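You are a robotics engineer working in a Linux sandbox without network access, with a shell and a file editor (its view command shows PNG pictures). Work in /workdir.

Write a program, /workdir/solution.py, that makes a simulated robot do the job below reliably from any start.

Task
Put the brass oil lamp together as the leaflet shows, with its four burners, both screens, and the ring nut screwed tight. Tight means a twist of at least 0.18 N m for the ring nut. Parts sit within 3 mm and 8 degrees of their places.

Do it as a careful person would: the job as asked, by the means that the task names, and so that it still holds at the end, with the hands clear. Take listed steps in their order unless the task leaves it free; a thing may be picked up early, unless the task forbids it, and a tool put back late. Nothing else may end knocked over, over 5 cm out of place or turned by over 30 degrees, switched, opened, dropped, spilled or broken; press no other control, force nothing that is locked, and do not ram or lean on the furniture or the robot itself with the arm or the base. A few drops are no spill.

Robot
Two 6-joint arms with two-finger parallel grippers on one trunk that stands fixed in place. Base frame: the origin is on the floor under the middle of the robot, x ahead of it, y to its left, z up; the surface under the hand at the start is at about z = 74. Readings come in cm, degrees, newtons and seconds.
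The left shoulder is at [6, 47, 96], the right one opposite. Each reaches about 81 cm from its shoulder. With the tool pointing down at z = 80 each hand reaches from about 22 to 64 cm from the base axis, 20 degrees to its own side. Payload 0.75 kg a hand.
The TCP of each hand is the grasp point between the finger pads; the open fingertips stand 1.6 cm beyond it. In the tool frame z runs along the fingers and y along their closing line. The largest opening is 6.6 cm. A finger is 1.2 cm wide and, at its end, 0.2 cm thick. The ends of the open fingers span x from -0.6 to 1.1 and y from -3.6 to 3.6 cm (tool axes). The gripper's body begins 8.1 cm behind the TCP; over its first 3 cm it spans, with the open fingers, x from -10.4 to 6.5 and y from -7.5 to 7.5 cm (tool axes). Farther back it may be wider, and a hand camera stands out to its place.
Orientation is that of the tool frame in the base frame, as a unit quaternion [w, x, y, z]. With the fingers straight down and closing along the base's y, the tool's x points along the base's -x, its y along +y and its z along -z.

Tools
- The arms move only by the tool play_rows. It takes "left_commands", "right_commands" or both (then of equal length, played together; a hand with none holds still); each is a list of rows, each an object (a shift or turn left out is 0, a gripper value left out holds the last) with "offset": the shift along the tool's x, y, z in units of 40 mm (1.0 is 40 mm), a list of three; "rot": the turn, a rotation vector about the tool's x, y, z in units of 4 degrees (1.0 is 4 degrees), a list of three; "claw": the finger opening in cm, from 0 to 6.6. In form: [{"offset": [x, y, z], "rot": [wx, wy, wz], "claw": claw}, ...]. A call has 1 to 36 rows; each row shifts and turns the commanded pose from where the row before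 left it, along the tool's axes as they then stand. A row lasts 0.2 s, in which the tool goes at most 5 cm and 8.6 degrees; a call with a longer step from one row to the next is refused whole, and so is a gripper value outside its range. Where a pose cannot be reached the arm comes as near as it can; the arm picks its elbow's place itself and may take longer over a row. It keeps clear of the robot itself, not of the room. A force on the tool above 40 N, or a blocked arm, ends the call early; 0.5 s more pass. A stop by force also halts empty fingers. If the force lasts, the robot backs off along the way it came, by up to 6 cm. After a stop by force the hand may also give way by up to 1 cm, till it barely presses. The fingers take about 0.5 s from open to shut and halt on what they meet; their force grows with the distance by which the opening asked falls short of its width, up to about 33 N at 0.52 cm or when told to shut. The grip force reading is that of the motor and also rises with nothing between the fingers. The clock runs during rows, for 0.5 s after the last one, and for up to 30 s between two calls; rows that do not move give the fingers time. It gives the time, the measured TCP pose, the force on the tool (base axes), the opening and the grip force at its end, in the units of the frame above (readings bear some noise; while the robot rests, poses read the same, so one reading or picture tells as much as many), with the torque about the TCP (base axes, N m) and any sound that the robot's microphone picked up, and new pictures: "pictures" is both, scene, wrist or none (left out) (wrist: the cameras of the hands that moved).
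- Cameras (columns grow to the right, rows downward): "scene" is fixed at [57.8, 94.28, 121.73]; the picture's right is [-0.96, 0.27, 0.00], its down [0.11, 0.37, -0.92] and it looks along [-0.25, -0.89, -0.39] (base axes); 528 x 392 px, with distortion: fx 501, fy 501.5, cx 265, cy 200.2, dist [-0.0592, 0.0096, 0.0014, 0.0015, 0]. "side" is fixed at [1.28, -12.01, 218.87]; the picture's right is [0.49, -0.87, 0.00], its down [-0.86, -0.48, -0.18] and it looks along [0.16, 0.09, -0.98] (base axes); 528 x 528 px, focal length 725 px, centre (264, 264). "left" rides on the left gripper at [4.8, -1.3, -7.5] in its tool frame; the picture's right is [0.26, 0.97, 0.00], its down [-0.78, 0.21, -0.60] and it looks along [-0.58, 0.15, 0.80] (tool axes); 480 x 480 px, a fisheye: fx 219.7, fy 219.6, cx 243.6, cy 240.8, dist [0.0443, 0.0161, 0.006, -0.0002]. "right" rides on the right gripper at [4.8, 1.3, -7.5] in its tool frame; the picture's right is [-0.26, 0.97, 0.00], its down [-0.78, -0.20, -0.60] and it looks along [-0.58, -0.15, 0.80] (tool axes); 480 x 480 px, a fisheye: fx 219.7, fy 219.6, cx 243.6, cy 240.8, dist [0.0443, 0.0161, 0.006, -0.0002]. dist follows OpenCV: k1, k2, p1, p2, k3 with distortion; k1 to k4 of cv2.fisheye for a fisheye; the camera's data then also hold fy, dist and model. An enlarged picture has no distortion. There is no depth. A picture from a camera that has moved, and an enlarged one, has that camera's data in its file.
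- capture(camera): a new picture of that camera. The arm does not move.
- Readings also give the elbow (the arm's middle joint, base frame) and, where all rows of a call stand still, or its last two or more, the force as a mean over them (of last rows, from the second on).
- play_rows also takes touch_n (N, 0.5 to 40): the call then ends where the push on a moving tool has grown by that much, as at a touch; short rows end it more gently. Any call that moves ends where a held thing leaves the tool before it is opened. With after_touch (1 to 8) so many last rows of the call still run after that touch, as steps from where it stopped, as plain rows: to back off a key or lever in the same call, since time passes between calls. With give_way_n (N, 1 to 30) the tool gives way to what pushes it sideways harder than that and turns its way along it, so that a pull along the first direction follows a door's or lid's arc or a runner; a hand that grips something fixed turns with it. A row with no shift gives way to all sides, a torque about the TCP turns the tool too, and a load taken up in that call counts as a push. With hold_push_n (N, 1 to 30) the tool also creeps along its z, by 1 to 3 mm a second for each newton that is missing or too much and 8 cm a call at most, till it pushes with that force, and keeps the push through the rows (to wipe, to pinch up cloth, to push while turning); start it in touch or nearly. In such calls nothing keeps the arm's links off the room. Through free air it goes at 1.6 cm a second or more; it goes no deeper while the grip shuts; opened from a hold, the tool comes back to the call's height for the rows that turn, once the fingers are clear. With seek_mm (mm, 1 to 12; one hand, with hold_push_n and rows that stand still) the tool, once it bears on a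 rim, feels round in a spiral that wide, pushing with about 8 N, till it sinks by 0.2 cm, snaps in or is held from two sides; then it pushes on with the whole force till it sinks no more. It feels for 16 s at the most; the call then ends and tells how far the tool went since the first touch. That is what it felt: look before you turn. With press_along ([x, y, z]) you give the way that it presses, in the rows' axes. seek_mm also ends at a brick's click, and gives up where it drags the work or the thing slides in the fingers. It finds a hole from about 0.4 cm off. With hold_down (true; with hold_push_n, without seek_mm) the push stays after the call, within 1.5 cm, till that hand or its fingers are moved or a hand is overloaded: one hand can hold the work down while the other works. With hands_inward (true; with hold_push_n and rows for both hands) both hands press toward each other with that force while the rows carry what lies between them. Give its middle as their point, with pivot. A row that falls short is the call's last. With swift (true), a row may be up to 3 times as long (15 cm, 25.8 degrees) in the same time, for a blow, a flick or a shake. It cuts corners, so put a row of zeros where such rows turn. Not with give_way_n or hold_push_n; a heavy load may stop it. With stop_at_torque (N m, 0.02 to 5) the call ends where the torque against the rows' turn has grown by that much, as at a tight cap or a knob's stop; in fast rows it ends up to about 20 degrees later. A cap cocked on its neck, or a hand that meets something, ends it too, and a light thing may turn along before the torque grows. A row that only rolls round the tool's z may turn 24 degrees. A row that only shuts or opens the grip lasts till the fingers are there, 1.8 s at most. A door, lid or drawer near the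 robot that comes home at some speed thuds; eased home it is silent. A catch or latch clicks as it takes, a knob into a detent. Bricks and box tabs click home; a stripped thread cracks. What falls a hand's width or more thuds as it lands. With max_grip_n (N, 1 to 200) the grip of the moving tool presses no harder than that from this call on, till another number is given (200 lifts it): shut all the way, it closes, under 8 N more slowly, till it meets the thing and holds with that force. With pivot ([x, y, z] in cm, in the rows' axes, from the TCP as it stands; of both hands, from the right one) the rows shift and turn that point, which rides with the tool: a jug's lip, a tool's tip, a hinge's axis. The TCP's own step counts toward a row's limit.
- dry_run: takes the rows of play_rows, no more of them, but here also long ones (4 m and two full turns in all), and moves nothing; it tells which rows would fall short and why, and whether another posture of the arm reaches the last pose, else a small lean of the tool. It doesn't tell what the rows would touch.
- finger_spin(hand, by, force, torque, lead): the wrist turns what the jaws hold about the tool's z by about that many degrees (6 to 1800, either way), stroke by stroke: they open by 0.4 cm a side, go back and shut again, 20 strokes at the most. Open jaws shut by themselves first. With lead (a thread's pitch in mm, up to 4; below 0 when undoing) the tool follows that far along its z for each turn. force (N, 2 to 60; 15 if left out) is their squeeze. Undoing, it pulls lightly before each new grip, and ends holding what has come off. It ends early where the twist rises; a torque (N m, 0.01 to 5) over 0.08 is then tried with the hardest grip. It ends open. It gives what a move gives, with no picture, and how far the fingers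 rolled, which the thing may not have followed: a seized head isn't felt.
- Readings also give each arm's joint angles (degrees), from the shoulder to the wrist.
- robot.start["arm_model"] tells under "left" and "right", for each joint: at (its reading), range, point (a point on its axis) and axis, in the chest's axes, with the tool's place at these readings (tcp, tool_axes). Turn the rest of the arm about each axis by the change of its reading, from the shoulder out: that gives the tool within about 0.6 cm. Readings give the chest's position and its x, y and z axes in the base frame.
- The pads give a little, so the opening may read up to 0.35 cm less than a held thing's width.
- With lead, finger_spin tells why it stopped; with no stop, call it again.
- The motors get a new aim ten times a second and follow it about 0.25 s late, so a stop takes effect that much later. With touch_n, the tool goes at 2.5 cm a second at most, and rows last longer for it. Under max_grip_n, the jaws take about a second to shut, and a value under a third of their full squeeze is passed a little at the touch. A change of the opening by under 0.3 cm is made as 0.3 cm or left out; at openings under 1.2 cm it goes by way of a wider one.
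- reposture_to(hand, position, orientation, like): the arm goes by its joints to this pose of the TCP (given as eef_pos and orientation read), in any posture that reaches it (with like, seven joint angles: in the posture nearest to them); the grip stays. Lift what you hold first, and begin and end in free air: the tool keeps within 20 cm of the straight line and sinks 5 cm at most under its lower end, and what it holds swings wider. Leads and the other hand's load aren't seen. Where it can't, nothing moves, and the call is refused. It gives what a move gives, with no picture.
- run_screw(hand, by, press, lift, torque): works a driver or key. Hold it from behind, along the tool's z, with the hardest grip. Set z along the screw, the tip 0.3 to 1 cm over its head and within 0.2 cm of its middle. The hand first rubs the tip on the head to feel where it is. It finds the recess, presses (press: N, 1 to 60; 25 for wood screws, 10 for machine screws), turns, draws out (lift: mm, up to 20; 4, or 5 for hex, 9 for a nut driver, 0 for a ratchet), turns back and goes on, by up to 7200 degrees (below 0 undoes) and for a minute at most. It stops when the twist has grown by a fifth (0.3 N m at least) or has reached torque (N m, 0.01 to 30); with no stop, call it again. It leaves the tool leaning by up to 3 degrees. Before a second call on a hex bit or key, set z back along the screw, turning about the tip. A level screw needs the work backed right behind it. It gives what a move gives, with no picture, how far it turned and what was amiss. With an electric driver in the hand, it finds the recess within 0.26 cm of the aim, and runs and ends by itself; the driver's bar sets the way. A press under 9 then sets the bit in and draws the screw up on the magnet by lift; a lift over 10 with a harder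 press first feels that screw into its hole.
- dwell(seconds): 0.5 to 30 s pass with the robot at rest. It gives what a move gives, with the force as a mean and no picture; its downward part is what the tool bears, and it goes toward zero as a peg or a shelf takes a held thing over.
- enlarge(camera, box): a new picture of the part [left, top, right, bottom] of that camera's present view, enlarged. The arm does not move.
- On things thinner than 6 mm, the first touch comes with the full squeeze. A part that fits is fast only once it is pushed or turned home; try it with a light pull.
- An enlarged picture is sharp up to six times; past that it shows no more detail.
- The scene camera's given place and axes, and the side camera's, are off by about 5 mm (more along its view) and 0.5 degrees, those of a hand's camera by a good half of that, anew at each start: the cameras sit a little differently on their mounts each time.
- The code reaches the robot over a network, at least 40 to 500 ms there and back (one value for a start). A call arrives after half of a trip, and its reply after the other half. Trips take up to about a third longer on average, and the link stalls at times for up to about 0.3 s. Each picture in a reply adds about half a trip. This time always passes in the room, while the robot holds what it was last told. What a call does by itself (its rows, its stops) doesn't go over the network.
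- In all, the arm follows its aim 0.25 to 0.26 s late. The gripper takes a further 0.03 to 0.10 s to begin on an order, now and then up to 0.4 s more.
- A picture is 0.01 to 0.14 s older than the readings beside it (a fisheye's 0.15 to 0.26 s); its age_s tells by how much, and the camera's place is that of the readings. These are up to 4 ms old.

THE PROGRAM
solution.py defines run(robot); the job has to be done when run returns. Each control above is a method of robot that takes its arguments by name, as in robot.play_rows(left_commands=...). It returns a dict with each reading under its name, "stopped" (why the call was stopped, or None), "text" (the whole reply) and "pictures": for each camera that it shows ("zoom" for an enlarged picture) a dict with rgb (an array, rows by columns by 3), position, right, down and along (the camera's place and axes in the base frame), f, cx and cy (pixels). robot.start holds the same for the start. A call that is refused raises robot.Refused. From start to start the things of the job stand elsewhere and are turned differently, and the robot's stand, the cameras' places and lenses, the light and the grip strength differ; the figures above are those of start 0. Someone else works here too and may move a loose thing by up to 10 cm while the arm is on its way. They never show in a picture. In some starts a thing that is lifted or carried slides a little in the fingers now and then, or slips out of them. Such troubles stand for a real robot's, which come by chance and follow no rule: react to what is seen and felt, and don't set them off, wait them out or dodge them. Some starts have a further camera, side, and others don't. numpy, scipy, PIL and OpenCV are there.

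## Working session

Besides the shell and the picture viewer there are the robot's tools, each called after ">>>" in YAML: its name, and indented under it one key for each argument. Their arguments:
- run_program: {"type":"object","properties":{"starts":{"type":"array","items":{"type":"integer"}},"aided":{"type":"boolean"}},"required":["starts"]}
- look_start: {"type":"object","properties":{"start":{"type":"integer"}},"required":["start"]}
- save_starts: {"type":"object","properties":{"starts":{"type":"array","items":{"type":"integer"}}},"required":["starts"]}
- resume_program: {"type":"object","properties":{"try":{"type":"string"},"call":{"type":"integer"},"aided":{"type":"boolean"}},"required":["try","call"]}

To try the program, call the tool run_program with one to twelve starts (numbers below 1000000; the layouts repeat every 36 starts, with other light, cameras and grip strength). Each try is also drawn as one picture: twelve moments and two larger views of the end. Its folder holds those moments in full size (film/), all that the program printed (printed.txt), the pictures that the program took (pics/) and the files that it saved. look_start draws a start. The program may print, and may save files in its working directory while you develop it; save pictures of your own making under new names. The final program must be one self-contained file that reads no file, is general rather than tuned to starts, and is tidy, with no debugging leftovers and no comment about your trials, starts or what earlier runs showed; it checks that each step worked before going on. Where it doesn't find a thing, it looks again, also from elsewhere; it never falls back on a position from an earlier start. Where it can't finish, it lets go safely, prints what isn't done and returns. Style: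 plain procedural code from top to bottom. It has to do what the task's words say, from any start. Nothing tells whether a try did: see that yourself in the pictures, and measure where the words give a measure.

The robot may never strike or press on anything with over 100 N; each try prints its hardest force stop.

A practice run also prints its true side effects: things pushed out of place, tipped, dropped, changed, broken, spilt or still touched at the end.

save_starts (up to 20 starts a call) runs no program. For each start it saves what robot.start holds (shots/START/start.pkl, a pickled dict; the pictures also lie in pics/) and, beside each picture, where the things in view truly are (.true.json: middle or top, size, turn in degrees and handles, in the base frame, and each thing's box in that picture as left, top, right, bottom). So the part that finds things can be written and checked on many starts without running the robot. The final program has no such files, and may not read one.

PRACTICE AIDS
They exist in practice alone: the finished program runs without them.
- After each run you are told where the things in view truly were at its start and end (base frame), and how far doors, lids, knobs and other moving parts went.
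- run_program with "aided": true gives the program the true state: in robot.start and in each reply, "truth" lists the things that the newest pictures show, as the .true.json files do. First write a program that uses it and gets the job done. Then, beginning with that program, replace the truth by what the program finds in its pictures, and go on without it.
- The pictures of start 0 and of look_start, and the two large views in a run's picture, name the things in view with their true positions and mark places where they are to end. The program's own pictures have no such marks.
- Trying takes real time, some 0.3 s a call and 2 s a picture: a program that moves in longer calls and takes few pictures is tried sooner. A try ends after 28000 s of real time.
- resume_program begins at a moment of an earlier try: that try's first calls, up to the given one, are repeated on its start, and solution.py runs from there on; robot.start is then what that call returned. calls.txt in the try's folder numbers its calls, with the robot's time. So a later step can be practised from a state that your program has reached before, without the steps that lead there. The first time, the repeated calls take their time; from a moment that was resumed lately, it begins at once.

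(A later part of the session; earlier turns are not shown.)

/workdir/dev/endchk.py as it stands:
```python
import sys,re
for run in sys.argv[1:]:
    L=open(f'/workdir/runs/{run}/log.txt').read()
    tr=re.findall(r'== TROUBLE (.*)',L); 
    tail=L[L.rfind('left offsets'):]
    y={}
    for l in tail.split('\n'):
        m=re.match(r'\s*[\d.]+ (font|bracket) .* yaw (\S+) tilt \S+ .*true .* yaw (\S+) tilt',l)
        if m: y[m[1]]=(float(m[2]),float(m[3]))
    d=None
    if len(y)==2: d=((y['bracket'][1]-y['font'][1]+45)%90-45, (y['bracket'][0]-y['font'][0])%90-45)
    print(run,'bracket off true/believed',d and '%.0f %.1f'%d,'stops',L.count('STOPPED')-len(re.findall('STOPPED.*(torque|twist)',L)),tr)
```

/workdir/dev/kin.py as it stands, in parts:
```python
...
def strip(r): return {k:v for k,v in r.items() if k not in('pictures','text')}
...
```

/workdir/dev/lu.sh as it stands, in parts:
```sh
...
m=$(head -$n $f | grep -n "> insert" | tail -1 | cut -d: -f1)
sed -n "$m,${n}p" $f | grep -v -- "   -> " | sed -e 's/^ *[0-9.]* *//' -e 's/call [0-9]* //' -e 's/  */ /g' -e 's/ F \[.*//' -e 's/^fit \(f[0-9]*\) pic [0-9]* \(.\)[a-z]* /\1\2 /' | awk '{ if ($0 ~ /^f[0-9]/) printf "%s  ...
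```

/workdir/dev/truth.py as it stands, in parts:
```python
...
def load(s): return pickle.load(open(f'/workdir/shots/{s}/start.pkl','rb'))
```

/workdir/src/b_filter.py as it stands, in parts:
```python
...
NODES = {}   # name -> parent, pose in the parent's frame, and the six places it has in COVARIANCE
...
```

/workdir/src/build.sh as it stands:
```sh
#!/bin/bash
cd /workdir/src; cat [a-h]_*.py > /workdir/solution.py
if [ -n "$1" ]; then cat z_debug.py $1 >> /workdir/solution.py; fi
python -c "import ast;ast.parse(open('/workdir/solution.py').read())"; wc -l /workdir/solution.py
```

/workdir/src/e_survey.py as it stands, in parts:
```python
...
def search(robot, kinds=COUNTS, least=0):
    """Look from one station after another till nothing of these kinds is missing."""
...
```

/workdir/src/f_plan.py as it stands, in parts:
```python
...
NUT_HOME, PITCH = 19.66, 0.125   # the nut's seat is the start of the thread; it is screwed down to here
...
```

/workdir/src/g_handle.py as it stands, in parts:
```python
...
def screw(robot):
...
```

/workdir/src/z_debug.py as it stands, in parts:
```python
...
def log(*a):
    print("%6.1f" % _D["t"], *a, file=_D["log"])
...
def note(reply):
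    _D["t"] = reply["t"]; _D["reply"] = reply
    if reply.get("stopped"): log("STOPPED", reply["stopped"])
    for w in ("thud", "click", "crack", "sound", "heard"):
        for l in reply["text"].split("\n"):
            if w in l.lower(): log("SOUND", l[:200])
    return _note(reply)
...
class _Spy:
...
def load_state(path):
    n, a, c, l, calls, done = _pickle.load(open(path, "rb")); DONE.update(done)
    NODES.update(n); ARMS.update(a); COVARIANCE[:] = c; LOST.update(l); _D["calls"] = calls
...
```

View /workdir/dev/leaf.png

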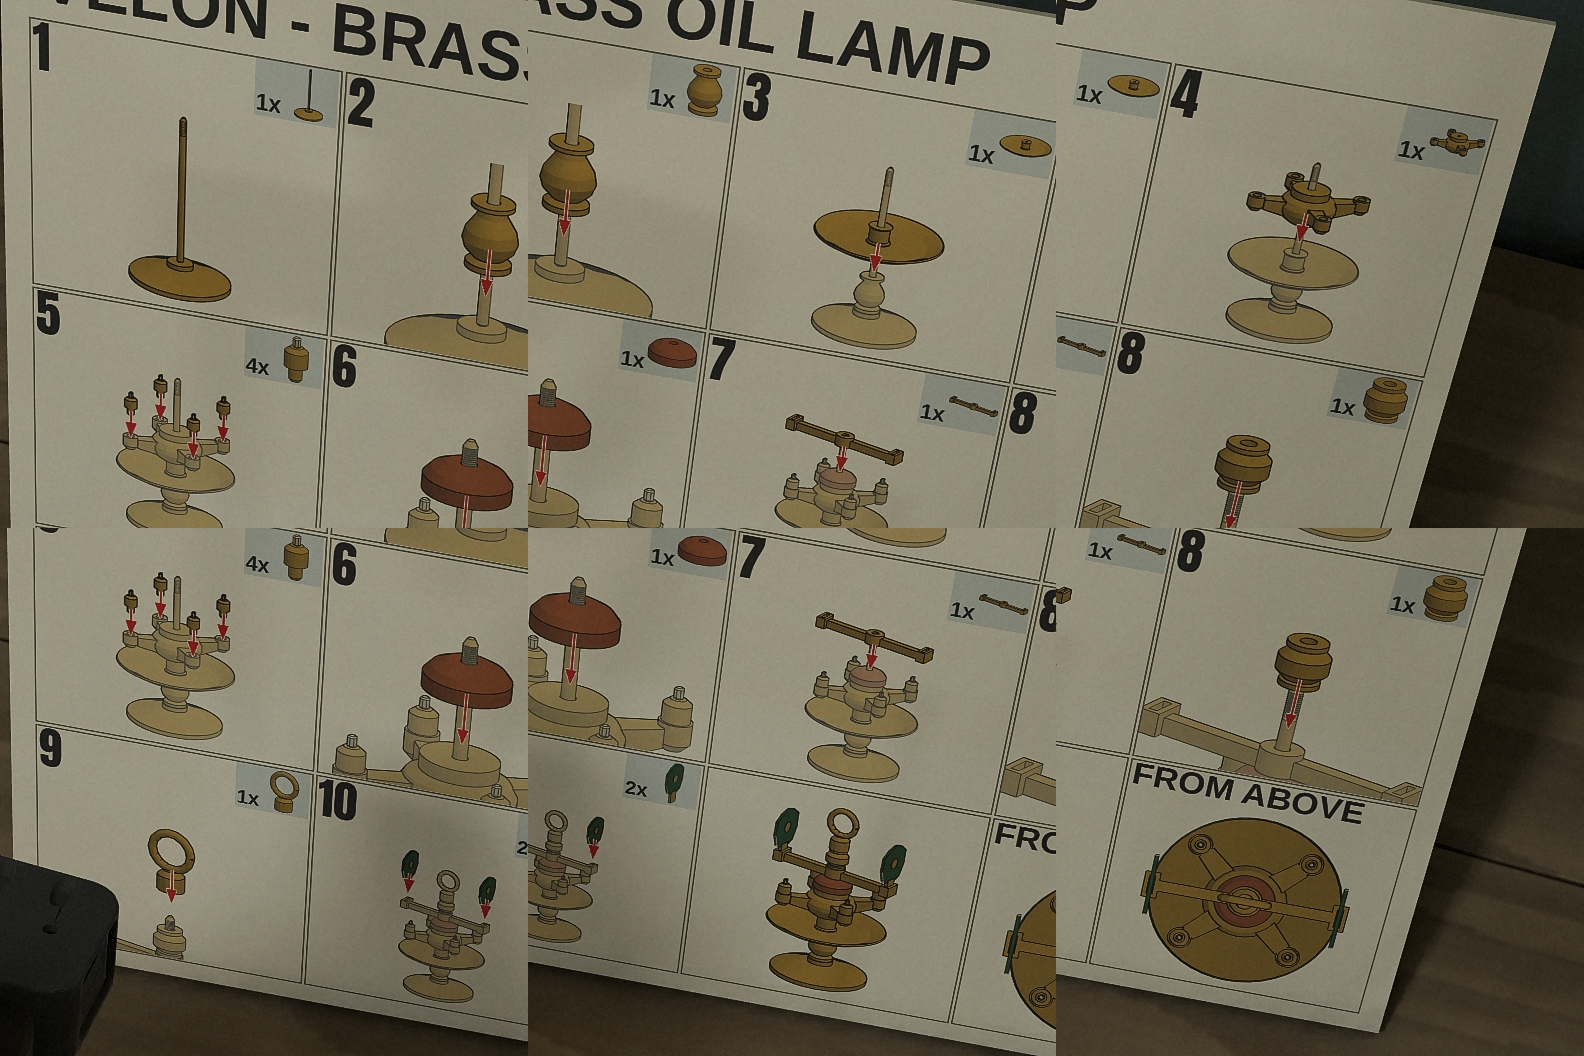

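>>> run_program:
  starts: [55,56,57,58,59,60,61,62,63,64,65,66]
  aided: true

```text
start 55: the program ran to its end; ended at 1175 s after 813 calls; force stops 0; side effects: none; picture: runs/038_start55/film.png
truly, at the start (base frame, cm): lamp foot middle [40.6, 7.7, 84.5], turned 23.0 degrees; baluster stem middle [29.6, 20.0, 76.2], turned -74.0 degrees; drip dish middle [38.0, 41.6, 75.2], turned 6.0 degrees; oil font middle [48.8, 23.3, 76.1], turned 1.0 degrees; wick burner middle [37.2, 21.3, 75.6], turned 175.0 degrees; wick burner middle [52.9, -15.3, 75.6], turned -104.0 degrees; wick burner middle [58.5, -16.7, 75.6], turned -100.0 degrees; wick burner middle [45.1, -24.0, 75.6], turned -56.0 degrees; copper lid middle [52.7, 47.4, 74.9], turned -55.0 degrees; screen bracket middle [52.2, 0.0, 74.7], turned 85.0 degrees; ball spacer middle [38.3, -23.1, 75.4], turned -75.0 degrees; green screen middle [42.6, -5.9, 78.2], turned -90.0 degrees; green screen middle [42.7, -11.9, 78.2], turned -90.0 degrees; ring nut middle [27.7, -32.4, 74.9], turned -111.0 degrees; burner holder middle [36.9, -8.7, 74.8], turned -90.0 degrees; leaflet middle [71.6, 14.4, 87.3], turned -103.0 degrees
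truly, at the end (base frame, cm): lamp foot middle [33.2, 8.1, 84.5], turned 21.0 degrees; baluster stem middle [33.3, 8.1, 78.8], turned -56.0 degrees; drip dish middle [33.2, 8.1, 82.3], turned 95.0 degrees; oil font middle [33.3, 8.1, 85.6], turned -31.0 degrees; wick burner middle [31.8, 14.1, 87.1], turned -164.0 degrees; wick burner middle [27.2, 6.6, 87.1], turned -74.0 degrees; wick burner middle [34.7, 2.1, 87.1], turned -55.0 degrees; wick burner middle [39.3, 9.6, 87.1], turned -43.0 degrees; copper lid middle [33.3, 8.1, 88.6], turned -117.0 degrees; screen bracket middle [33.2, 8.1, 90.2], turned 149.0 degrees; ball spacer middle [33.3, 8.1, 92.3], turned -92.0 degrees; green screen middle [39.4, 4.3, 93.4], turned -31.0 degrees; green screen middle [26.8, 12.0, 93.4], turned -31.0 degrees; ring nut middle [33.2, 8.1, 96.7], turned 175.0 degrees
a pose is beyond the left arm
the lamp is put together
t 1175.2 pics 437 cpu 346

start 56: the program ran to its end; ended at 1205 s after 854 calls; force stops 0; side effects: none; picture: runs/038_start56/film.png
truly, at the start (base frame, cm): lamp foot middle [42.0, 5.8, 84.5], turned 88.0 degrees; baluster stem middle [34.2, 17.6, 76.2], turned -159.0 degrees; drip dish middle [35.1, 41.1, 75.2], turned -172.0 degrees; oil font middle [49.9, 24.0, 76.1], turned 176.0 degrees; wick burner middle [55.8, 0.6, 75.6], turned -19.0 degrees; wick burner middle [58.1, -23.3, 75.6], turned -43.0 degrees; wick burner middle [27.9, 11.3, 75.6], turned -145.0 degrees; wick burner middle [29.1, -2.4, 75.6], turned -30.0 degrees; copper lid middle [63.1, 40.4, 74.9], turned -87.0 degrees; screen bracket middle [59.5, 12.2, 74.7], turned -93.0 degrees; ball spacer middle [32.7, 4.3, 75.4], turned 85.0 degrees;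 green screen middle [43.4, -10.6, 78.2], turned -98.0 degrees; green screen middle [42.5, -16.5, 78.2], turned -98.0 degrees; ring nut middle [47.9, -29.5, 74.9], turned 3.0 degrees; burner holder middle [37.3, -12.5, 74.8], turned -98.0 degrees
truly, at the end (base frame, cm): lamp foot middle [38.8, 8.6, 84.5], turned 88.0 degrees; baluster stem middle [38.8, 8.6, 78.8], turned -160.0 degrees; drip dish middle [38.8, 8.5, 82.3], turned -173.0 degrees; oil font middle [38.8, 8.5, 85.6], turned 150.0 degrees; wick burner middle [40.4, 2.5, 87.1], turned -4.0 degrees; wick burner middle [32.8, 6.9, 87.1], turned -30.0 degrees; wick burner middle [44.8, 10.1, 87.1], turned 140.0 degrees; wick burner middle [37.2, 14.5, 87.1], turned -14.0 degrees; copper lid middle [38.8, 8.5, 88.6], turned -132.0 degrees; screen bracket middle [38.8, 8.6, 90.2], turned -30.0 degrees; ball spacer middle [38.8, 8.6, 92.3], turned 39.0 degrees; green screen middle [45.5, 4.7, 93.4], turned -30.0 degrees; green screen middle [32.4, 12.2, 93.4], turned -30.0 degrees; ring nut middle [38.7, 8.6, 96.7], turned 145.0 degrees; burner holder middle [37.3, -12.5, 74.8], turned -99.0 degrees
the lamp is put together
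t 1205.1 pics 456 cpu 358

start 57: the program ran to its end; ended at 1474 s after 847 calls; force stops 0; side effects: none; picture: runs/038_start57/film.png
truly, at the start (base frame, cm): lamp foot middle [54.6, 4.6, 84.5], turned -165.0 degrees; baluster stem middle [35.7, 0.8, 76.2], turned -138.0 degrees; drip dish middle [39.5, 30.1, 75.2], turned -144.0 degrees; oil font middle [57.9, 19.8, 76.1], turned 87.0 degrees; wick burner middle [39.4, 15.7, 75.6], turned -78.0 degrees; wick burner middle [30.2, -8.7, 75.6], turned 123.0 degrees; wick burner middle [60.3, -8.8, 75.6], turned 123.0 degrees; wick burner middle [35.3, -8.1, 75.6], turned 159.0 degrees; copper lid middle [66.0, 31.4, 74.9], turned -113.0 degrees; screen bracket middle [57.3, -25.2, 74.7], turned -92.0 degrees; ball spacer middle [29.1, -14.0, 75.4], turned 173.0 degrees; green screen middle [49.5, -23.9, 78.2], turned -121.0 degrees; green screen middle [46.4, -29.1, 78.2], turned -121.0 degrees; ring nut middle [42.6, -6.3, 74.9], turned 0.0 degrees; burner holder middle [43.1, -23.4, 74.8], turned -121.0 degrees
truly, at the end (base frame, cm): lamp foot middle [34.5, 5.2, 84.5], turned -168.0 degrees; baluster stem middle [34.5, 5.2, 78.8], turned -90.0 degrees; drip dish middle [34.5, 5.2, 82.3], turned 48.0 degrees; oil font middle [34.4, 5.2, 85.6], turned 70.0 degrees; wick burner middle [31.8, 10.8, 87.1], turned -37.0 degrees; wick burner middle [37.1, -0.4, 87.1], turned 117.0 degrees; wick burner middle [28.8, 2.5, 87.1], turned 149.0 degrees; wick burner middle [40.0, 7.9, 87.1], turned 95.0 degrees; copper lid middle [34.5, 5.2, 88.6], turned -161.0 degrees; screen bracket middle [34.5, 5.2, 90.2], turned 161.0 degrees; ball spacer middle [34.5, 5.2, 92.3], turned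 -176.0 degrees; green screen middle [41.5, 2.7, 93.4], turned -19.0 degrees; green screen middle [27.4, 7.7, 93.4], turned -19.0 degrees; ring nut middle [34.4, 5.2, 96.7], turned 153.0 degrees; burner holder middle [43.1, -23.4, 74.8], turned -121.0 degrees
the lamp is put together
t 1473.1 pics 449 cpu 298

start 58: the program ran to its end; ended at 1291 s after 832 calls; force stops 0; side effects: none; picture: runs/038_start58/film.png
truly, at the start (base frame, cm): lamp foot middle [36.8, 2.6, 84.5], turned -175.0 degrees; baluster stem middle [31.6, 15.8, 76.2], turned 148.0 degrees; drip dish middle [36.9, 37.8, 75.2], turned 5.0 degrees; oil font middle [51.1, 11.3, 76.1], turned 0.0 degrees; wick burner middle [30.6, -24.9, 75.6], turned 43.0 degrees; wick burner middle [38.4, -24.1, 75.6], turned -85.0 degrees; wick burner middle [26.2, -31.2, 75.6], turned 141.0 degrees; wick burner middle [38.6, 12.8, 75.6], turned 132.0 degrees; copper lid middle [53.2, 41.7, 74.9], turned -60.0 degrees; screen bracket middle [57.9, -4.4, 74.7], turned -73.0 degrees; ball spacer middle [42.6, -30.5, 75.4], turned -163.0 degrees; green screen middle [44.2, -9.1, 78.2], turned -80.0 degrees; green screen middle [45.3, -15.0, 78.2], turned -80.0 degrees; ring nut middle [55.8, -26.5, 74.9], turned -73.0 degrees; burner holder middle [39.1, -12.9, 74.8], turned -80.0 degrees
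truly, at the end (base frame, cm): lamp foot middle [30.1, 2.8, 84.5], turned -177.0 degrees; baluster stem middle [30.1, 2.8, 78.8], turned 131.0 degrees; drip dish middle [30.1, 2.8, 82.3], turned -178.0 degrees; oil font middle [30.1, 2.8, 85.6], turned -31.0 degrees; wick burner middle [24.1, 1.3, 87.1], turned 42.0 degrees; wick burner middle [31.5, -3.2, 87.1], turned -41.0 degrees; wick burner middle [36.1, 4.2, 87.1], turned 109.0 degrees; wick burner middle [28.6, 8.7, 87.1], turned 113.0 degrees; copper lid middle [30.1, 2.8, 88.6], turned -120.0 degrees; screen bracket middle [30.1, 2.8, 90.2], turned -31.0 degrees; ball spacer middle [30.1, 2.8, 92.3], turned -119.0 degrees; green screen middle [23.5, 6.7, 93.4], turned -31.0 degrees; green screen middle [36.7, -1.2, 93.4], turned -31.0 degrees; ring nut middle [30.0, 2.8, 96.7], turned 144.0 degrees; burner holder middle [39.1, -12.9, 74.8], turned -80.0 degrees
a pose is beyond the left arm
the arm was stopped: stopped in row 7 (right hand): the held thing left the tool; the commanded pose is now the measured one
the lamp is put together
t 1290.4 pics 434 cpu 252

start 59: the program ran to its end; ended at 1293 s after 953 calls; force stops 0; side effects: none; picture: runs/038_start59/film.png
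truly, at the start (base frame, cm): lamp foot middle [30.3, 4.6, 84.5], turned -10.0 degrees; baluster stem middle [41.6, 4.3, 76.2], turned 40.0 degrees; drip dish middle [35.5, 29.1, 75.2], turned 38.0 degrees; oil font middle [55.4, 25.5, 76.1], turned 92.0 degrees; wick burner middle [43.5, -35.4, 75.6], turned -38.0 degrees; wick burner middle [52.1, -18.0, 75.6], turned 152.0 degrees; wick burner middle [53.4, -12.8, 75.6], turned -113.0 degrees; wick burner middle [45.2, -4.2, 75.6], turned -91.0 degrees; copper lid middle [54.0, 36.2, 74.9], turned -80.0 degrees; screen bracket middle [52.8, -33.1, 74.7], turned 82.0 degrees; ball spacer middle [30.5, -9.6, 75.4], turned -8.0 degrees; green screen middle [43.8, -18.1, 78.2], turned -90.0 degrees; green screen middle [43.7, -24.4, 78.2], turned -90.0 degrees; ring nut middle [45.7, -12.4, 74.9], turned -15.0 degrees; burner holder middle [38.0, -21.1, 74.8], turned -90.0 degrees; leaflet middle [71.2, -11.2, 87.3], turned -89.0 degrees
truly, at the end (base frame, cm): lamp foot middle [30.2, 4.7, 84.5], turned -11.0 degrees; baluster stem middle [30.2, 4.7, 78.8], turned 9.0 degrees; drip dish middle [30.2, 4.7, 82.3], turned 54.0 degrees; oil font middle [30.2, 4.7, 85.6], turned 46.0 degrees; wick burner middle [36.4, 4.9, 87.1], turned -8.0 degrees; wick burner middle [30.1, 11.0, 87.1], turned 65.0 degrees; wick burner middle [24.0, 4.7, 87.1], turned -115.0 degrees; wick burner middle [30.3, -1.4, 87.1], turned -75.0 degrees; copper lid middle [30.2, 4.7, 88.6], turned -126.0 degrees; screen bracket middle [30.2, 4.7, 90.2], turned 136.0 degrees; ball spacer middle [30.2, 4.7, 92.3], turned 40.0 degrees; green screen middle [24.6, 10.0, 93.4], turned -44.0 degrees; green screen middle [35.6, -0.4, 93.4],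 turned -44.0 degrees; ring nut middle [30.2, 4.7, 96.7], turned 131.0 degrees; burner holder middle [38.0, -21.1, 74.8], turned -90.0 degrees
the lamp is put together
t 1292.3 pics 536 cpu 310

start 60: the program ran to its end; ended at 1231 s after 859 calls; force stops 0; side effects: none; picture: runs/038_start60/film.png
truly, at the start (base frame, cm): lamp foot middle [36.4, -2.1, 84.5], turned 104.0 degrees; baluster stem middle [35.1, 9.6, 76.2], turned 129.0 degrees; drip dish middle [35.5, 35.7, 75.2], turned 10.0 degrees; oil font middle [63.3, 31.5, 76.1], turned -97.0 degrees; wick burner middle [56.4, 4.2, 75.6], turned 148.0 degrees; wick burner middle [58.1, -3.2, 75.6], turned 101.0 degrees; wick burner middle [39.7, -29.0, 75.6], turned -32.0 degrees; wick burner middle [34.6, -35.9, 75.6], turned 17.0 degrees; copper lid middle [50.3, 37.2, 74.9], turned -119.0 degrees; screen bracket middle [51.3, -1.0, 74.7], turned 86.0 degrees; ball spacer middle [26.8, -30.9, 75.4], turned -58.0 degrees; green screen middle [45.5, -14.2, 78.2], turned -89.0 degrees; green screen middle [45.6, -20.2, 78.2], turned -89.0 degrees; ring nut middle [46.0, -44.6, 74.9], turned 110.0 degrees; burner holder middle [39.8, -17.0, 74.8], turned -89.0 degrees
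truly, at the end (base frame, cm): lamp foot middle [32.7, -4.0, 84.5], turned 105.0 degrees; baluster stem middle [32.7, -4.0, 78.8], turned 144.0 degrees; drip dish middle [32.7, -4.0, 82.3], turned 99.0 degrees; oil font middle [32.7, -4.1, 85.6], turned -120.0 degrees; wick burner middle [31.0, 1.9, 87.1], turned 130.0 degrees; wick burner middle [38.7, -2.5, 87.1], turned 132.0 degrees; wick burner middle [26.7, -5.7, 87.1], turned -31.0 degrees; wick burner middle [34.3, -10.0, 87.1], turned 65.0 degrees; copper lid middle [32.7, -4.1, 88.6], turned -165.0 degrees; screen bracket middle [32.7, -4.1, 90.2], turned 150.0 degrees; ball spacer middle [32.7, -4.0, 92.3], turned -13.0 degrees; green screen middle [39.2, -7.8, 93.4], turned -29.0 degrees; green screen middle [26.2, -0.4, 93.4], turned -30.0 degrees; ring nut middle [32.6, -4.0, 96.7], turned 128.0 degrees; burner holder middle [39.8, -17.1, 74.8], turned -89.0 degrees
the lamp is put together
t 1230.2 pics 469 cpu 264

start 61: the program ran to its end; ended at 1707 s after 937 calls; force stops 0; side effects: none; picture: runs/038_start61/film.png
truly, at the start (base frame, cm): lamp foot middle [50.4, 5.7, 84.5], turned 125.0 degrees; baluster stem middle [30.3, 6.6, 76.2], turned -2.0 degrees; drip dish middle [37.0, 34.7, 75.2], turned -10.0 degrees; oil font middle [58.0, 28.8, 76.1], turned -18.0 degrees; wick burner middle [36.7, -24.4, 75.6], turned 39.0 degrees; wick burner middle [47.6, -32.5, 75.6], turned -17.0 degrees; wick burner middle [44.0, 22.0, 75.6], turned -77.0 degrees; wick burner middle [41.5, -29.3, 75.6], turned -147.0 degrees; copper lid middle [65.3, 40.1, 74.9], turned -76.0 degrees; screen bracket middle [36.7, -39.4, 74.7], turned 33.0 degrees; ball spacer middle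 [63.1, -10.3, 75.4], turned -44.0 degrees; green screen middle [55.2, -15.3, 78.2], turned -93.0 degrees; green screen middle [54.9, -21.3, 78.2], turned -93.0 degrees; ring nut middle [33.9, -11.0, 74.9], turned 98.0 degrees; burner holder middle [49.3, -17.7, 74.8], turned -93.0 degrees
truly, at the end (base frame, cm): lamp foot middle [34.4, 6.7, 84.5], turned 125.0 degrees; baluster stem middle [34.4, 6.8, 78.8], turned 147.0 degrees; drip dish middle [34.3, 6.8, 82.3], turned 170.0 degrees; oil font middle [34.4, 6.7, 85.6], turned -15.0 degrees; wick burner middle [39.7, 9.8, 87.1], turned 24.0 degrees; wick burner middle [29.0, 3.7, 87.1], turned 16.0 degrees; wick burner middle [31.3, 12.1, 87.1], turned -109.0 degrees; wick burner middle [37.4, 1.4, 87.1], turned -88.0 degrees; copper lid middle [34.4, 6.8, 88.6], turned -136.0 degrees; screen bracket middle [34.4, 6.8, 90.2], turned -15.0 degrees; ball spacer middle [34.4, 6.7, 92.3], turned -28.0 degrees; green screen middle [41.7, 4.8, 93.4], turned -15.0 degrees; green screen middle [27.1, 8.7, 93.4], turned -15.0 degrees; ring nut middle [34.3, 6.7, 96.7], turned -174.0 degrees; burner holder middle [49.4, -17.6, 74.8], turned -93.0 degrees
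a pose is beyond the right arm
the lamp is put together
t 1705.3 pics 504 cpu 408

start 62: the program ran to its end; ended at 1268 s after 886 calls; force stops 0; side effects: none; picture: runs/038_start62/film.png
truly, at the start (base frame, cm): lamp foot middle [50.1, -1.8, 84.5], turned 141.0 degrees; baluster stem middle [35.9, 11.5, 76.2], turned -3.0 degrees; drip dish middle [37.8, 44.5, 75.2], turned -70.0 degrees; oil font middle [51.9, 21.6, 76.1], turned 69.0 degrees; wick burner middle [31.6, -12.4, 75.6], turned 161.0 degrees; wick burner middle [41.1, -31.6, 75.6], turned 174.0 degrees; wick burner middle [38.4, -4.3, 75.6], turned 152.0 degrees; wick burner middle [49.1, -33.4, 75.6], turned -2.0 degrees; copper lid middle [64.9, 32.3, 74.9], turned -93.0 degrees; screen bracket middle [64.2, -8.0, 74.7], turned 87.0 degrees; ball spacer middle [37.5, -10.9, 75.4], turned -46.0 degrees; green screen middle [56.3, -20.3, 78.2], turned -94.0 degrees; green screen middle [55.9, -26.3, 78.2], turned -94.0 degrees; ring nut middle [44.8, -46.3, 74.9], turned -75.0 degrees; burner holder middle [50.4, -22.6, 74.8], turned -94.0 degrees
truly, at the end (base frame, cm): lamp foot middle [35.0, 8.4, 84.5], turned 137.0 degrees; baluster stem middle [35.1, 8.4, 78.8], turned -36.0 degrees; drip dish middle [35.0, 8.5, 82.3], turned -58.0 degrees; oil font middle [35.0, 8.5, 85.6], turned 57.0 degrees; wick burner middle [33.8, 14.5, 87.1], turned 176.0 degrees; wick burner middle [41.1, 9.8, 87.1], turned -70.0 degrees; wick burner middle [36.3, 2.4, 87.1], turned 150.0 degrees; wick burner middle [29.0, 7.2, 87.1], turned 24.0 degrees; copper lid middle [35.0, 8.4, 88.6], turned -140.0 degrees; screen bracket middle [35.0, 8.4, 90.2], turned 147.0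 degrees; ball spacer middle [35.0, 8.4, 92.3], turned -49.0 degrees; green screen middle [41.2, 4.3, 93.4], turned -33.0 degrees; green screen middle [28.7, 12.6, 93.4], turned -33.0 degrees; ring nut middle [35.1, 8.5, 96.7], turned 36.0 degrees; burner holder middle [50.4, -22.7, 74.8], turned -95.0 degrees
the font is not between the fingers
the lamp is put together
t 1267.5 pics 466 cpu 373

start 63: the program ran to its end; ended at 1282 s after 843 calls; force stops 0; side effects: none; picture: runs/038_start63/film.png
truly, at the start (base frame, cm): lamp foot middle [34.8, 9.9, 84.5], turned 82.0 degrees; baluster stem middle [57.3, 15.4, 76.2], turned -120.0 degrees; drip dish middle [39.0, 52.4, 75.2], turned -2.0 degrees; oil font middle [43.2, 30.9, 76.1], turned -98.0 degrees; wick burner middle [45.3, 0.0, 75.6], turned 40.0 degrees; wick burner middle [49.9, 14.5, 75.6], turned 126.0 degrees; wick burner middle [29.9, -1.6, 75.6], turned 2.0 degrees; wick burner middle [50.3, -18.1, 75.6], turned 105.0 degrees; copper lid middle [56.4, 39.4, 74.9], turned -58.0 degrees; screen bracket middle [32.7, -34.3, 74.7], turned -179.0 degrees; ball spacer middle [37.2, -24.2, 75.4], turned -170.0 degrees; green screen middle [40.2, -9.1, 78.2], turned -78.0 degrees; green screen middle [41.5, -14.9, 78.2], turned -78.0 degrees; ring nut middle [54.2, -7.8, 74.9], turned -93.0 degrees; burner holder middle [35.2, -13.0, 74.8], turned -78.0 degrees
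truly, at the end (base frame, cm): lamp foot middle [34.7, 9.9, 84.5], turned 81.0 degrees; baluster stem middle [34.7, 9.8, 78.8], turned -166.0 degrees; drip dish middle [34.7, 9.8, 82.3], turned 147.0 degrees; oil font middle [34.7, 9.9, 85.6], turned -119.0 degrees; wick burner middle [40.7, 11.6, 87.1], turned 26.0 degrees; wick burner middle [33.0, 15.8, 87.1], turned 106.0 degrees; wick burner middle [36.4, 3.9, 87.1], turned 17.0 degrees; wick burner middle [28.8, 8.1, 87.1], turned 108.0 degrees; copper lid middle [34.7, 9.9, 88.6], turned -89.0 degrees; screen bracket middle [34.7, 9.8, 90.2], turned 150.0 degrees; ball spacer middle [34.7, 9.8, 92.3], turned 174.0 degrees; green screen middle [28.3, 13.6, 93.4], turned -30.0 degrees; green screen middle [41.3, 6.1, 93.4], turned -30.0 degrees; ring nut middle [34.6, 9.9, 96.7], turned 175.0 degrees; burner holder middle [35.2, -13.0, 74.8], turned -77.0 degrees
the dish is not between the fingers
the lamp is put together
t 1281.0 pics 462 cpu 283

start 64: the program ran to its end; ended at 1258 s after 954 calls; force stops 0; side effects: none; picture: runs/038_start64/film.png
truly, at the start (base frame, cm): lamp foot middle [39.9, -9.3, 84.5], turned 106.0 degrees; baluster stem middle [54.0, 23.1, 76.2], turned 49.0 degrees; drip dish middle [34.7, 35.7, 75.2], turned 166.0 degrees; oil font middle [38.7, 9.2, 76.1], turned -48.0 degrees; wick burner middle [29.8, -33.4, 75.6], turned -165.0 degrees; wick burner middle [58.8, -20.9, 75.6], turned 120.0 degrees; wick burner middle [60.9, -10.8, 75.6], turned -135.0 degrees; wick burner middle [50.0, -7.3, 75.6], turned 73.0 degrees; copper lid middle [56.5, 30.0, 74.9], turned -81.0 degrees; screen bracket middle [53.4, 9.0, 74.7], turned 64.0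 degrees; ball spacer middle [39.9, -38.8, 75.4], turned 54.0 degrees; green screen middle [43.5, -21.5, 78.2], turned -90.0 degrees; green screen middle [43.5, -27.5, 78.2], turned -90.0 degrees; ring nut middle [55.5, -32.2, 74.9], turned 37.0 degrees; burner holder middle [37.8, -24.2, 74.8], turned -90.0 degrees; leaflet middle [75.2, -1.2, 87.3], turned -93.0 degrees
truly, at the end (base frame, cm): lamp foot middle [33.5, -8.6, 84.5], turned 107.0 degrees; baluster stem middle [33.5, -8.6, 78.8], turned -116.0 degrees; drip dish middle [33.5, -8.6, 82.3], turned 62.0 degrees; oil font middle [33.5, -8.6, 85.6], turned -73.0 degrees; wick burner middle [36.4, -3.1, 87.1], turned 156.0 degrees; wick burner middle [30.6, -14.1, 87.1], turned 149.0 degrees; wick burner middle [28.1, -5.7, 87.1], turned -105.0 degrees; wick burner middle [39.0, -11.5, 87.1], turned 90.0 degrees; copper lid middle [33.5, -8.6, 88.6], turned -141.0 degrees; screen bracket middle [33.5, -8.6, 90.2], turned 106.0 degrees; ball spacer middle [33.5, -8.6, 92.3], turned 90.0 degrees; green screen middle [31.4, -1.3, 93.4], turned -74.0 degrees; green screen middle [35.6, -15.7, 93.4], turned -74.0 degrees; ring nut middle [33.5, -8.5, 96.7], turned 22.0 degrees; burner holder middle [37.8, -24.2, 74.8], turned -90.0 degrees
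the spacer is not between the fingers
the lamp is put together
t 1258.0 pics 522 cpu 286

start 65: the program ran to its end; ended at 1409 s after 833 calls; force stops 0; side effects: none; picture: runs/038_start65/film.png
truly, at the start (base frame, cm): lamp foot middle [39.7, 10.7, 84.5], turned 91.0 degrees; baluster stem middle [26.9, 6.8, 76.2], turned 65.0 degrees; drip dish middle [36.4, 52.3, 75.2], turned 14.0 degrees; oil font middle [46.5, 32.3, 76.1], turned -172.0 degrees; wick burner middle [35.8, 22.3, 75.6], turned 70.0 degrees; wick burner middle [59.0, 0.2, 75.6], turned -27.0 degrees; wick burner middle [29.9, 1.2, 75.6], turned 33.0 degrees; wick burner middle [46.6, 23.6, 75.6], turned 49.0 degrees; copper lid middle [51.9, 49.4, 74.9], turned -109.0 degrees; screen bracket middle [51.9, 4.1, 74.7], turned 85.0 degrees; ball spacer middle [30.2, -22.3, 75.4], turned -107.0 degrees; green screen middle [43.4, -5.1, 78.2], turned -92.0 degrees; green screen middle [43.2, -11.1, 78.2], turned -92.0 degrees; ring nut middle [42.4, -20.8, 74.9], turned 41.0 degrees; burner holder middle [37.6, -7.6, 74.8], turned -92.0 degrees; leaflet middle [76.0, 17.9, 87.3], turned -77.0 degrees
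truly, at the end (base frame, cm): lamp foot middle [39.7, 10.7, 84.5], turned 90.0 degrees; baluster stem middle [39.7, 10.7, 78.8], turned 34.0 degrees; drip dish middle [39.7, 10.7, 82.3], turned 174.0 degrees; oil font middle [39.7, 10.7, 85.6], turned 164.0 degrees; wick burner middle [45.2, 13.7, 87.1], turned 40.0 degrees; wick burner middle [42.8, 5.3, 87.1], turned 0.0 degrees; wick burner middle [34.3, 7.7, 87.1], turned 17.0 degrees; wick burner middle [36.7, 16.2, 87.1], turned 49.0 degrees; copper lid middle [39.7, 10.7, 88.6], turned -155.0 degrees; screen bracket middle [39.7, 10.7, 90.2], turned 164.0 degrees; ball spacer middle [39.7, 10.7, 92.3], turned -3.0 degrees; green screen middle [46.7, 8.7, 93.4], turned 164.0 degrees; green screen middle [32.4, 12.7, 93.4], turned -16.0 degrees; ring nut middle [39.7, 10.8, 96.7], turned 96.0 degrees
the arm was stopped: stopped in row 6 (left hand): the held thing left the tool; the commanded pose is now the measured one
the lamp is put together
t 1408.5 pics 439 cpu 293

start 66: the program ran to its end; ended at 1346 s after 879 calls; force stops 0; side effects: none; picture: runs/038_start66/film.png
truly, at the start (base frame, cm): lamp foot middle [41.9, 5.4, 84.5], turned 3.0 degrees; baluster stem middle [55.9, 19.4, 76.2], turned 174.0 degrees; drip dish middle [34.3, 37.6, 75.2], turned -96.0 degrees; oil font middle [50.7, 34.6, 76.1], turned 103.0 degrees; wick burner middle [47.7, 15.7, 75.6], turned 41.0 degrees; wick burner middle [40.1, -22.6, 75.6], turned -111.0 degrees; wick burner middle [36.7, 14.5, 75.6], turned 141.0 degrees; wick burner middle [27.7, -19.5, 75.6], turned 39.0 degrees; copper lid middle [52.9, 47.4, 74.9], turned -87.0 degrees; screen bracket middle [55.8, -13.1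, 74.7], turned 86.0 degrees; ball spacer middle [47.4, -20.3, 75.4], turned -170.0 degrees; green screen middle [44.4, -7.1, 78.2], turned -93.0 degrees; green screen middle [44.0, -13.1, 78.2], turned -93.0 degrees; ring nut middle [29.2, 4.1, 74.9], turned -148.0 degrees; burner holder middle [38.5, -9.6, 74.8], turned -93.0 degrees
truly, at the end (base frame, cm): lamp foot middle [31.0, 5.1, 84.5], turned 4.0 degrees; baluster stem middle [31.0, 5.0, 78.8], turned -27.0 degrees; drip dish middle [31.0, 5.0, 82.3], turned -79.0 degrees; oil font middle [31.1, 5.0, 85.6], turned 90.0 degrees; wick burner middle [26.7, 9.3, 87.1], turned 23.0 degrees; wick burner middle [26.7, 0.6, 87.1], turned -102.0 degrees; wick burner middle [35.4, 9.4, 87.1], turned 172.0 degrees; wick burner middle [35.5, 0.7, 87.1], turned 85.0 degrees; copper lid middle [31.1, 5.1, 88.6], turned -147.0 degrees; screen bracket middle [31.1, 5.0, 90.2], turned 1.0 degrees; ball spacer middle [31.1, 5.0, 92.3], turned -140.0 degrees; green screen middle [23.6, 4.9, 93.4], turned 1.0 degrees; green screen middle [38.6, 5.2, 93.4], turned 1.0 degrees; ring nut middle [31.1, 5.0, 96.7], turned -44.0 degrees
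the arm was stopped: stopped in row 6 (right hand): the held thing left the tool; the commanded pose is now the measured one
the lamp is put together
t 1345.2 pics 468 cpu 372
```

```bash
cd /workdir; for r in 55 58 61; do f=runs/038_start$r/log.txt; n=$(grep -n "== TROUBLE a pose" $f | head -1 | cut -d: -f1); head -$n $f | grep "== work_on" | tail -1; sed -n "$((n-7)),$((n))p" $f | grep -v "   -> \|fit f" | sed -e 's/call [0-9]* //' -e 's/  */ /g' | cut -c1-130; done; python dev/endchk.py $(cd runs; ls -d 03[68]_*) | cut -c1-52 | awk '{printf "%s %s %s; ", substr($1,10),$5,$6}'
```

```text
  77.7 == work_on foot cpu 32
 77.7 == work_on foot cpu 32
 77.7 site (array([31.7, 9. , 74. ]), []) foot [40.4 7.9 74.01]
 77.7 > slide_foot
 77.7 > grasp foot
 108.7 move right [ 30.11 -41.95 105.85] az 1 tilt 10 miss [ 0.11 0.07 -0.04] 0.5 F [7.4, 2.2, 4.6] w 6.57
 108.7 < grasp TROUBLE a pose is beyond the left arm
 108.7 < slide_foot TROUBLE a pose is beyond the left arm
 108.7 == TROUBLE a pose is beyond the left arm
  87.0 == work_on foot cpu 35
 87.0 == work_on foot cpu 35
 87.0 site (array([28.7, 3. , 74. ]), []) foot [36.22 2.36 74. ]
 87.0 > slide_foot
 87.0 > grasp foot
 102.6 move right [ 30.09 -41.91 105.98] az -1 tilt 10 miss [ 0.04 0.1 -0.01] 0.4 F [8.0, 0.8, 5.2] w 6.56
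 102.6 < grasp TROUBLE a pose is beyond the left arm
 102.6 < slide_foot TROUBLE a pose is beyond the left arm
 102.6 == TROUBLE a pose is beyond the left arm
1096.1 == work_on spacer cpu 316
1131.5 > take_command right
1132.6 move right [ 62.74 -10.69 78.96] az 58 tilt 26 miss [0.36 0.14 1.34] 1.3 F [-12.0, -7.4, 7.2] w 4.8
1132.6 < grasp TROUBLE a pose is beyond the right arm
1132.6 < move TROUBLE a pose is beyond the right arm
1132.6 == TROUBLE a pose is beyond the right arm
36 0 0.0; 37 0 0.4; 39 -5 11.7; 47 0 0.1; 49 0 0.1; 50 1 0.5; 51 0 -0.6; 52 7 5.8; 53 1 0.9; 54 -1 -0.6; 55 0 -0.1; 56 0 0.3; 57 1 0.3; 58 0 0.4; 59 0 0.2; 60 0 0.2; 61 0 0.1; 62 0 -0.7; 63 -1 -0.8; 64 -1 -0.5; 65 0 0.4; 66 1 0.6; 
```

```bash
cd /workdir; grep -E "== work_on|-> (bracket|font) at|roll|stroke" runs/036_start52/log.txt | sed -n '/work_on bracket/,$p' | python -c "
import sys,re
last={}
for l in sys.stdin:
    m=re.search(r'^\s*([\d.]+)\s+-> (\w+) at.* yaw (\S+) tilt',l)
    if m:
        if last.get(m[2])!=m[3]: print(m[1],m[2],m[3])
        last[m[2]]=m[3]
    elif 'work_on' in l: print(l.strip()[:40])
    elif float(l[:6])>1390: print(re.sub(' +',' ',l.strip())[:80])
" | tail -42
```

```text
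903.2 == work_on bracket cpu 223
918.8 bracket -29.0
942.7 bracket -13.0
949.7 font -103.0
993.5 == work_on spacer cpu 236
1074.7 == work_on nut cpu 249
1163.5 == work_on tightening cpu 267
1391.8 roll 181 [-0.33, 0.04, 0.02] 0.62
1393.4 stroke: hand off [ 0.04 -0. 0.46] nut above home -0.03 False
1411.7 roll 180 [0.03, -0.05, -0.14] 0.56
1413.1 roll 4 [0.22, -0.1, 0.38] 0.58
1414.4 roll 4 [0.23, -0.07, 0.39] 0.58
1415.8 stroke: hand off [0.01 0.05 0.04] nut above home -0.08 True
1421.4 == work_on screen 1 cpu 276
1458.0 font -106.0
1458.0 bracket -10.0
1478.5 bracket -9.0
1484.3 == work_on screen 2 cpu 283
1567.2 == work_on inspection cpu 293
```

```bash
cd /workdir; ls runs/036_start52/pics | tail -4; cat > dev/yw.py <<'E'
import sys,glob,json,os
run=sys.argv[1]; last=None
calls={int(l.split()[0]):l.split()[1] for l in open(f'/workdir/runs/{run}/calls.txt') if l.split()[0].isdigit()}
cur={}
for f in sorted(glob.glob(f'/workdir/runs/{run}/pics/*.true.json'),key=lambda f:int(os.path.basename(f).split('_')[0])):
    d=json.load(open(f))
    for t in d['things']:
        if t['name'] in('oil font','screen bracket','lamp foot','copper lid','ball spacer') and t['centre'][2]>84: cur[t['name']]=t['yaw']
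    if cur!=last and 'screen bracket' in cur: print(os.path.basename(f)[:4],calls.get(int(os.path.basename(f).split('_')[0])),cur)
    last=dict(cur)
E
python dev/yw.py 036_start52 | tail -30
```

```text
911_side.json
911_side.png
912_scene.json
912_scene.png
```

```bash
cd /workdir; sed -n '/work_on tightening/,/work_on screen 2/p' runs/036_start52/log.txt | grep -v "   -> \|fit f" | sed -e 's/call [0-9]* //' -e 's/  */ /g' | cut -c1-125 | awk 'NR<14 || $1>1385' | head -50
```

```text
1163.5 == work_on tightening cpu 267
1163.5 > screw
1171.4 move left [ 30.1 41.88 105.92] az 1 tilt 10 miss [ 0.03 -0.1 -0.12] 0.3 F [7.7, -3.3, 3.8] w 6.56
1182.6 move right [ 34.75 -5.44 103.26] az -93 tilt 0 miss [ 0.08 -0.13 -0.13] 0.4 F [-9.9, -14.3, -6.0] w 5.81
1182.6 > watch left
1186.8 move left [ 26.31 11.44 105.15] az -60 tilt 40 miss [-0.06 -0.07 -0.1 ] 0.2 F [-2.6, 6.9, -2.2] w 6.56
1190.6 move right [ 34.63 -5.16 101.19] az 53 tilt 1 miss [0.09 0.02 0.18] 0.5 F [12.2, 18.5, 5.6] w 5.81
1192.2 move right [ 34.61 -5.08 100.3 ] az -38 tilt 0 miss [ 0.07 0.1 -0.12] 0.1 F [-4.9, -8.4, -3.2] w 5.81
1193.8 jaws right 0 -> 0.56 32.8 [0.1, -2.3, 5.3]
1196.5 roll 63 [0.27, -0.11, 0.1] 0.45
1198.2 jaws right 5.8 -> 5.78 0.1 [-0.7, -3.3, 0.0]
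1198.2 stroke: hand off [ 0.07 0.1 -0.12] nut above home 0.64 False
1207.3 move right [ 34.62 -5.2 101.04] az -33 tilt 0 miss [ 0.05 -0.04 0.04] 0.4 F [-0.6, -2.4, -6.6] w 5.78
1386.2 jaws right 0 -> 0.62 33.2 [4.6, 8.9, -0.4]
1391.8 roll 181 [-0.33, 0.04, 0.02] 0.62
1393.4 jaws right 5.8 -> 5.78 0.1 [7.4, 13.1, 2.4]
1393.4 stroke: hand off [ 0.04 -0. 0.46] nut above home -0.03 False
1402.0 move right [ 34.61 -5.31 100.38] az 21 tilt 0 miss [ 0. -0.06 0.05] 0.2 F [-7.0, -11.1, -3.2] w 5.78
1403.6 move right [34.63 -5.2 99.77] az -64 tilt 0 miss [0.01 0.05 0.04] 0.3 F [1.8, 2.2, 5.1] w 5.78
1405.3 jaws right 0 -> 0.58 33.3 [7.4, 13.0, 16.0]
1411.7 STOPPED stopped in row 20 (right hand): the torque grew by the amount asked; the commanded pose is now the measured on
1411.7 roll 180 [0.03, -0.05, -0.14] 0.56
1413.1 roll 4 [0.22, -0.1, 0.38] 0.58
1414.4 roll 4 [0.23, -0.07, 0.39] 0.58
1415.8 jaws right 5.8 -> 5.79 0.1 [-2.9, -5.0, -1.9]
1415.8 stroke: hand off [0.01 0.05 0.04] nut above home -0.08 True
1420.0 move right [ 34.58 -5.16 104.2 ] az 29 tilt 1 miss [-0.01 0.03 0.66] 1.4 F [-11.0, -18.3, -9.5] w 5.79
1420.0 > take_command right
1421.4 STATE 16screen1 call 744
1421.4 == work_on screen 1 cpu 276
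1421.4 > move screen 1
1421.4 > grasp screen 1
1425.9 move left [ 29.74 41.89 105.97] az 2 tilt 10 miss [-0.31 -0.07 -0.06] 0.4 F [4.7, -2.5, 0.7] w 6.56
1429.9 move right [ 54.97 -27.82 87.74] az -8 tilt 16 miss [0.21 0.08 0.4 ] 0.5 F [11.9, 6.9, -1.1] w 2.4
1429.9 > take_command right
1434.1 move right [ 54.86 -28. 84.79] az -10 tilt 15 miss [-0.09 -0.05 -0.08] 0.4 F [-0.5, -0.2, 4.2] w 2.4
1436.0 move right [ 55.01 -27.96 82.92] az -9 tilt 15 miss [ 0.06 -0.02 0.05] 0.1 F [3.0, 0.9, 4.3] w 2.4
1438.7 move right [ 55.06 -27.89 81.44] az -8 tilt 15 miss [0.12 0.06 0.06] 0.2 F [3.4, 2.0, 4.3] w 2.4
1441.0 move right [ 55.03 -27.97 80.82] az -9 tilt 15 miss [ 0.08 -0.03 0.05] 0.1 F [3.0, 1.7, 4.0] w 2.4
1442.4 move right [ 55.03 -27.99 80.49] az -9 tilt 15 miss [ 0.08 -0.05 0.06] 0.3 F [2.9, 1.7, 5.1] w 2.4
1443.7 jaws right 0 -> 0.19 33.0 [2.3, 1.7, 6.9]
1446.5 move right [ 54.83 -27.86 84.29] az -6 tilt 15 miss [-0.13 -0.08 -0.17] 0.2 F [-1.7, -0.5, -6.8] w 0.19
1452.6 move right [42.04 -6.69 99.71] az 76 tilt 14 miss [ 0.09 0.05 -0.03] 0.2 F [-12.4, -14.6, -6.0] w 0.19
1452.6 > insert right screen 1
1452.6 > watch left False
1458.0 move left [33.45 3.21 98.16] az -44 tilt 40 miss [-0.09 0.01 -0.13] 0.4 F [-4.8, 10.0, -0.5] w 6.56
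1458.0 > check_lamp left
1458.0 compare screen 1 0.046
1464.4 move right [42. -6.4 97.86] az 80 tilt 14 miss [-0.04 -0.05 -0.17] 0.2 F [0.0, 0.5, 2.4] w 0.19
1464.4 compare screen 1 0.036
```

```bash
cd /workdir; grep "STATE 15" runs/036_start52/log.txt; grep -E "stroke:|roll 1" runs/036_start52/log.txt | sed -e 's/  */ /g' | awk '{printf "%s ", $0} /stroke/{print ""}' | cut -c1-140; cat > src/x_res.py <<'E'
_st2 = stroke
def _yw(robot, tag):
    t = {x["name"]: x for x in robot.capture(camera="scene").get("truth") or []}
    print(tag, [(t[k]["yaw"], t[k]["tilt"]) for k in ("lamp foot", "drip dish", "oil font", "copper lid", "screen bracket", "ball spacer") if k in t], t["lamp foot"]["centre"][:2])
def stroke(robot, hand):
    r = _st2(robot, hand); _yw(robot, "%.2f" % (NODES["nut"]["pose"][2, 3] - NUT_HOME)); return r
def run(robot):
    robot = _Spy(robot)
    load_state("/workdir/runs/036_start52/state_15tightening.pkl")
    note(robot.start); _yw(robot, "start")
    try: screw(robot)
    except Exception: print(_tb.format_exc()[-700:]); log(_tb.format_exc())
    _yw(robot, "end")
E
cd src; ./build.sh x_res.py
```

```text
1163.5 STATE 15tightening call 639
1198.2 stroke: hand off [ 0.07 0.1 -0.12] nut above home 0.64 False 
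1216.3 roll 181 [-0.38, 0.01, -0.01] 0.62 1217.9 stroke: hand off [ 0.04 -0.07 0.17] nut above home 0.58 False 
1232.4 roll 180 [-0.32, 0.01, 0.04] 0.62 1233.9 stroke: hand off [-0.04 -0.13 0.24] nut above home 0.52 False 
1251.6 roll 181 [-0.3, -0.12, 0.01] 0.62 1253.0 stroke: hand off [-0.08 0. 0.08] nut above home 0.46 False 
1267.5 roll 180 [-0.32, 0.11, 0.01] 0.62 1268.9 stroke: hand off [-0.16 -0.05 0.3 ] nut above home 0.40 False 
1286.3 roll 181 [0.03, 0.07, 0.02] 0.61 1287.8 stroke: hand off [0.05 0.01 0.17] nut above home 0.34 False 
1302.3 roll 180 [0.04, -0.04, 0.03] 0.43 1303.8 stroke: hand off [-0.08 0.02 -0.31] nut above home 0.29 False 
1321.7 roll 181 [-0.42, -0.05, -0.01] 0.62 1323.0 stroke: hand off [0.03 0.05 0.24] nut above home 0.22 False 
1337.5 roll 180 [-0.34, -0.03, 0.01] 0.62 1338.8 stroke: hand off [ 0.01 -0.12 0.32] nut above home 0.15 False 
1356.3 roll 181 [0.21, 0.02, 0.07] 0.45 1357.8 stroke: hand off [-0.05 -0.12 -0.09] nut above home 0.09 False 
1372.3 roll 180 [0.07, 0.16, 0.06] 0.43 1373.8 stroke: hand off [-0.07 -0.03 -0.37] nut above home 0.02 False 
1391.8 roll 181 [-0.33, 0.04, 0.02] 0.62 1393.4 stroke: hand off [ 0.04 -0. 0.46] nut above home -0.03 False 
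1411.7 roll 180 [0.03, -0.05, -0.14] 0.56 1415.8 stroke: hand off [0.01 0.05 0.04] nut above home -0.08 True 
2140 /workdir/solution.py
```

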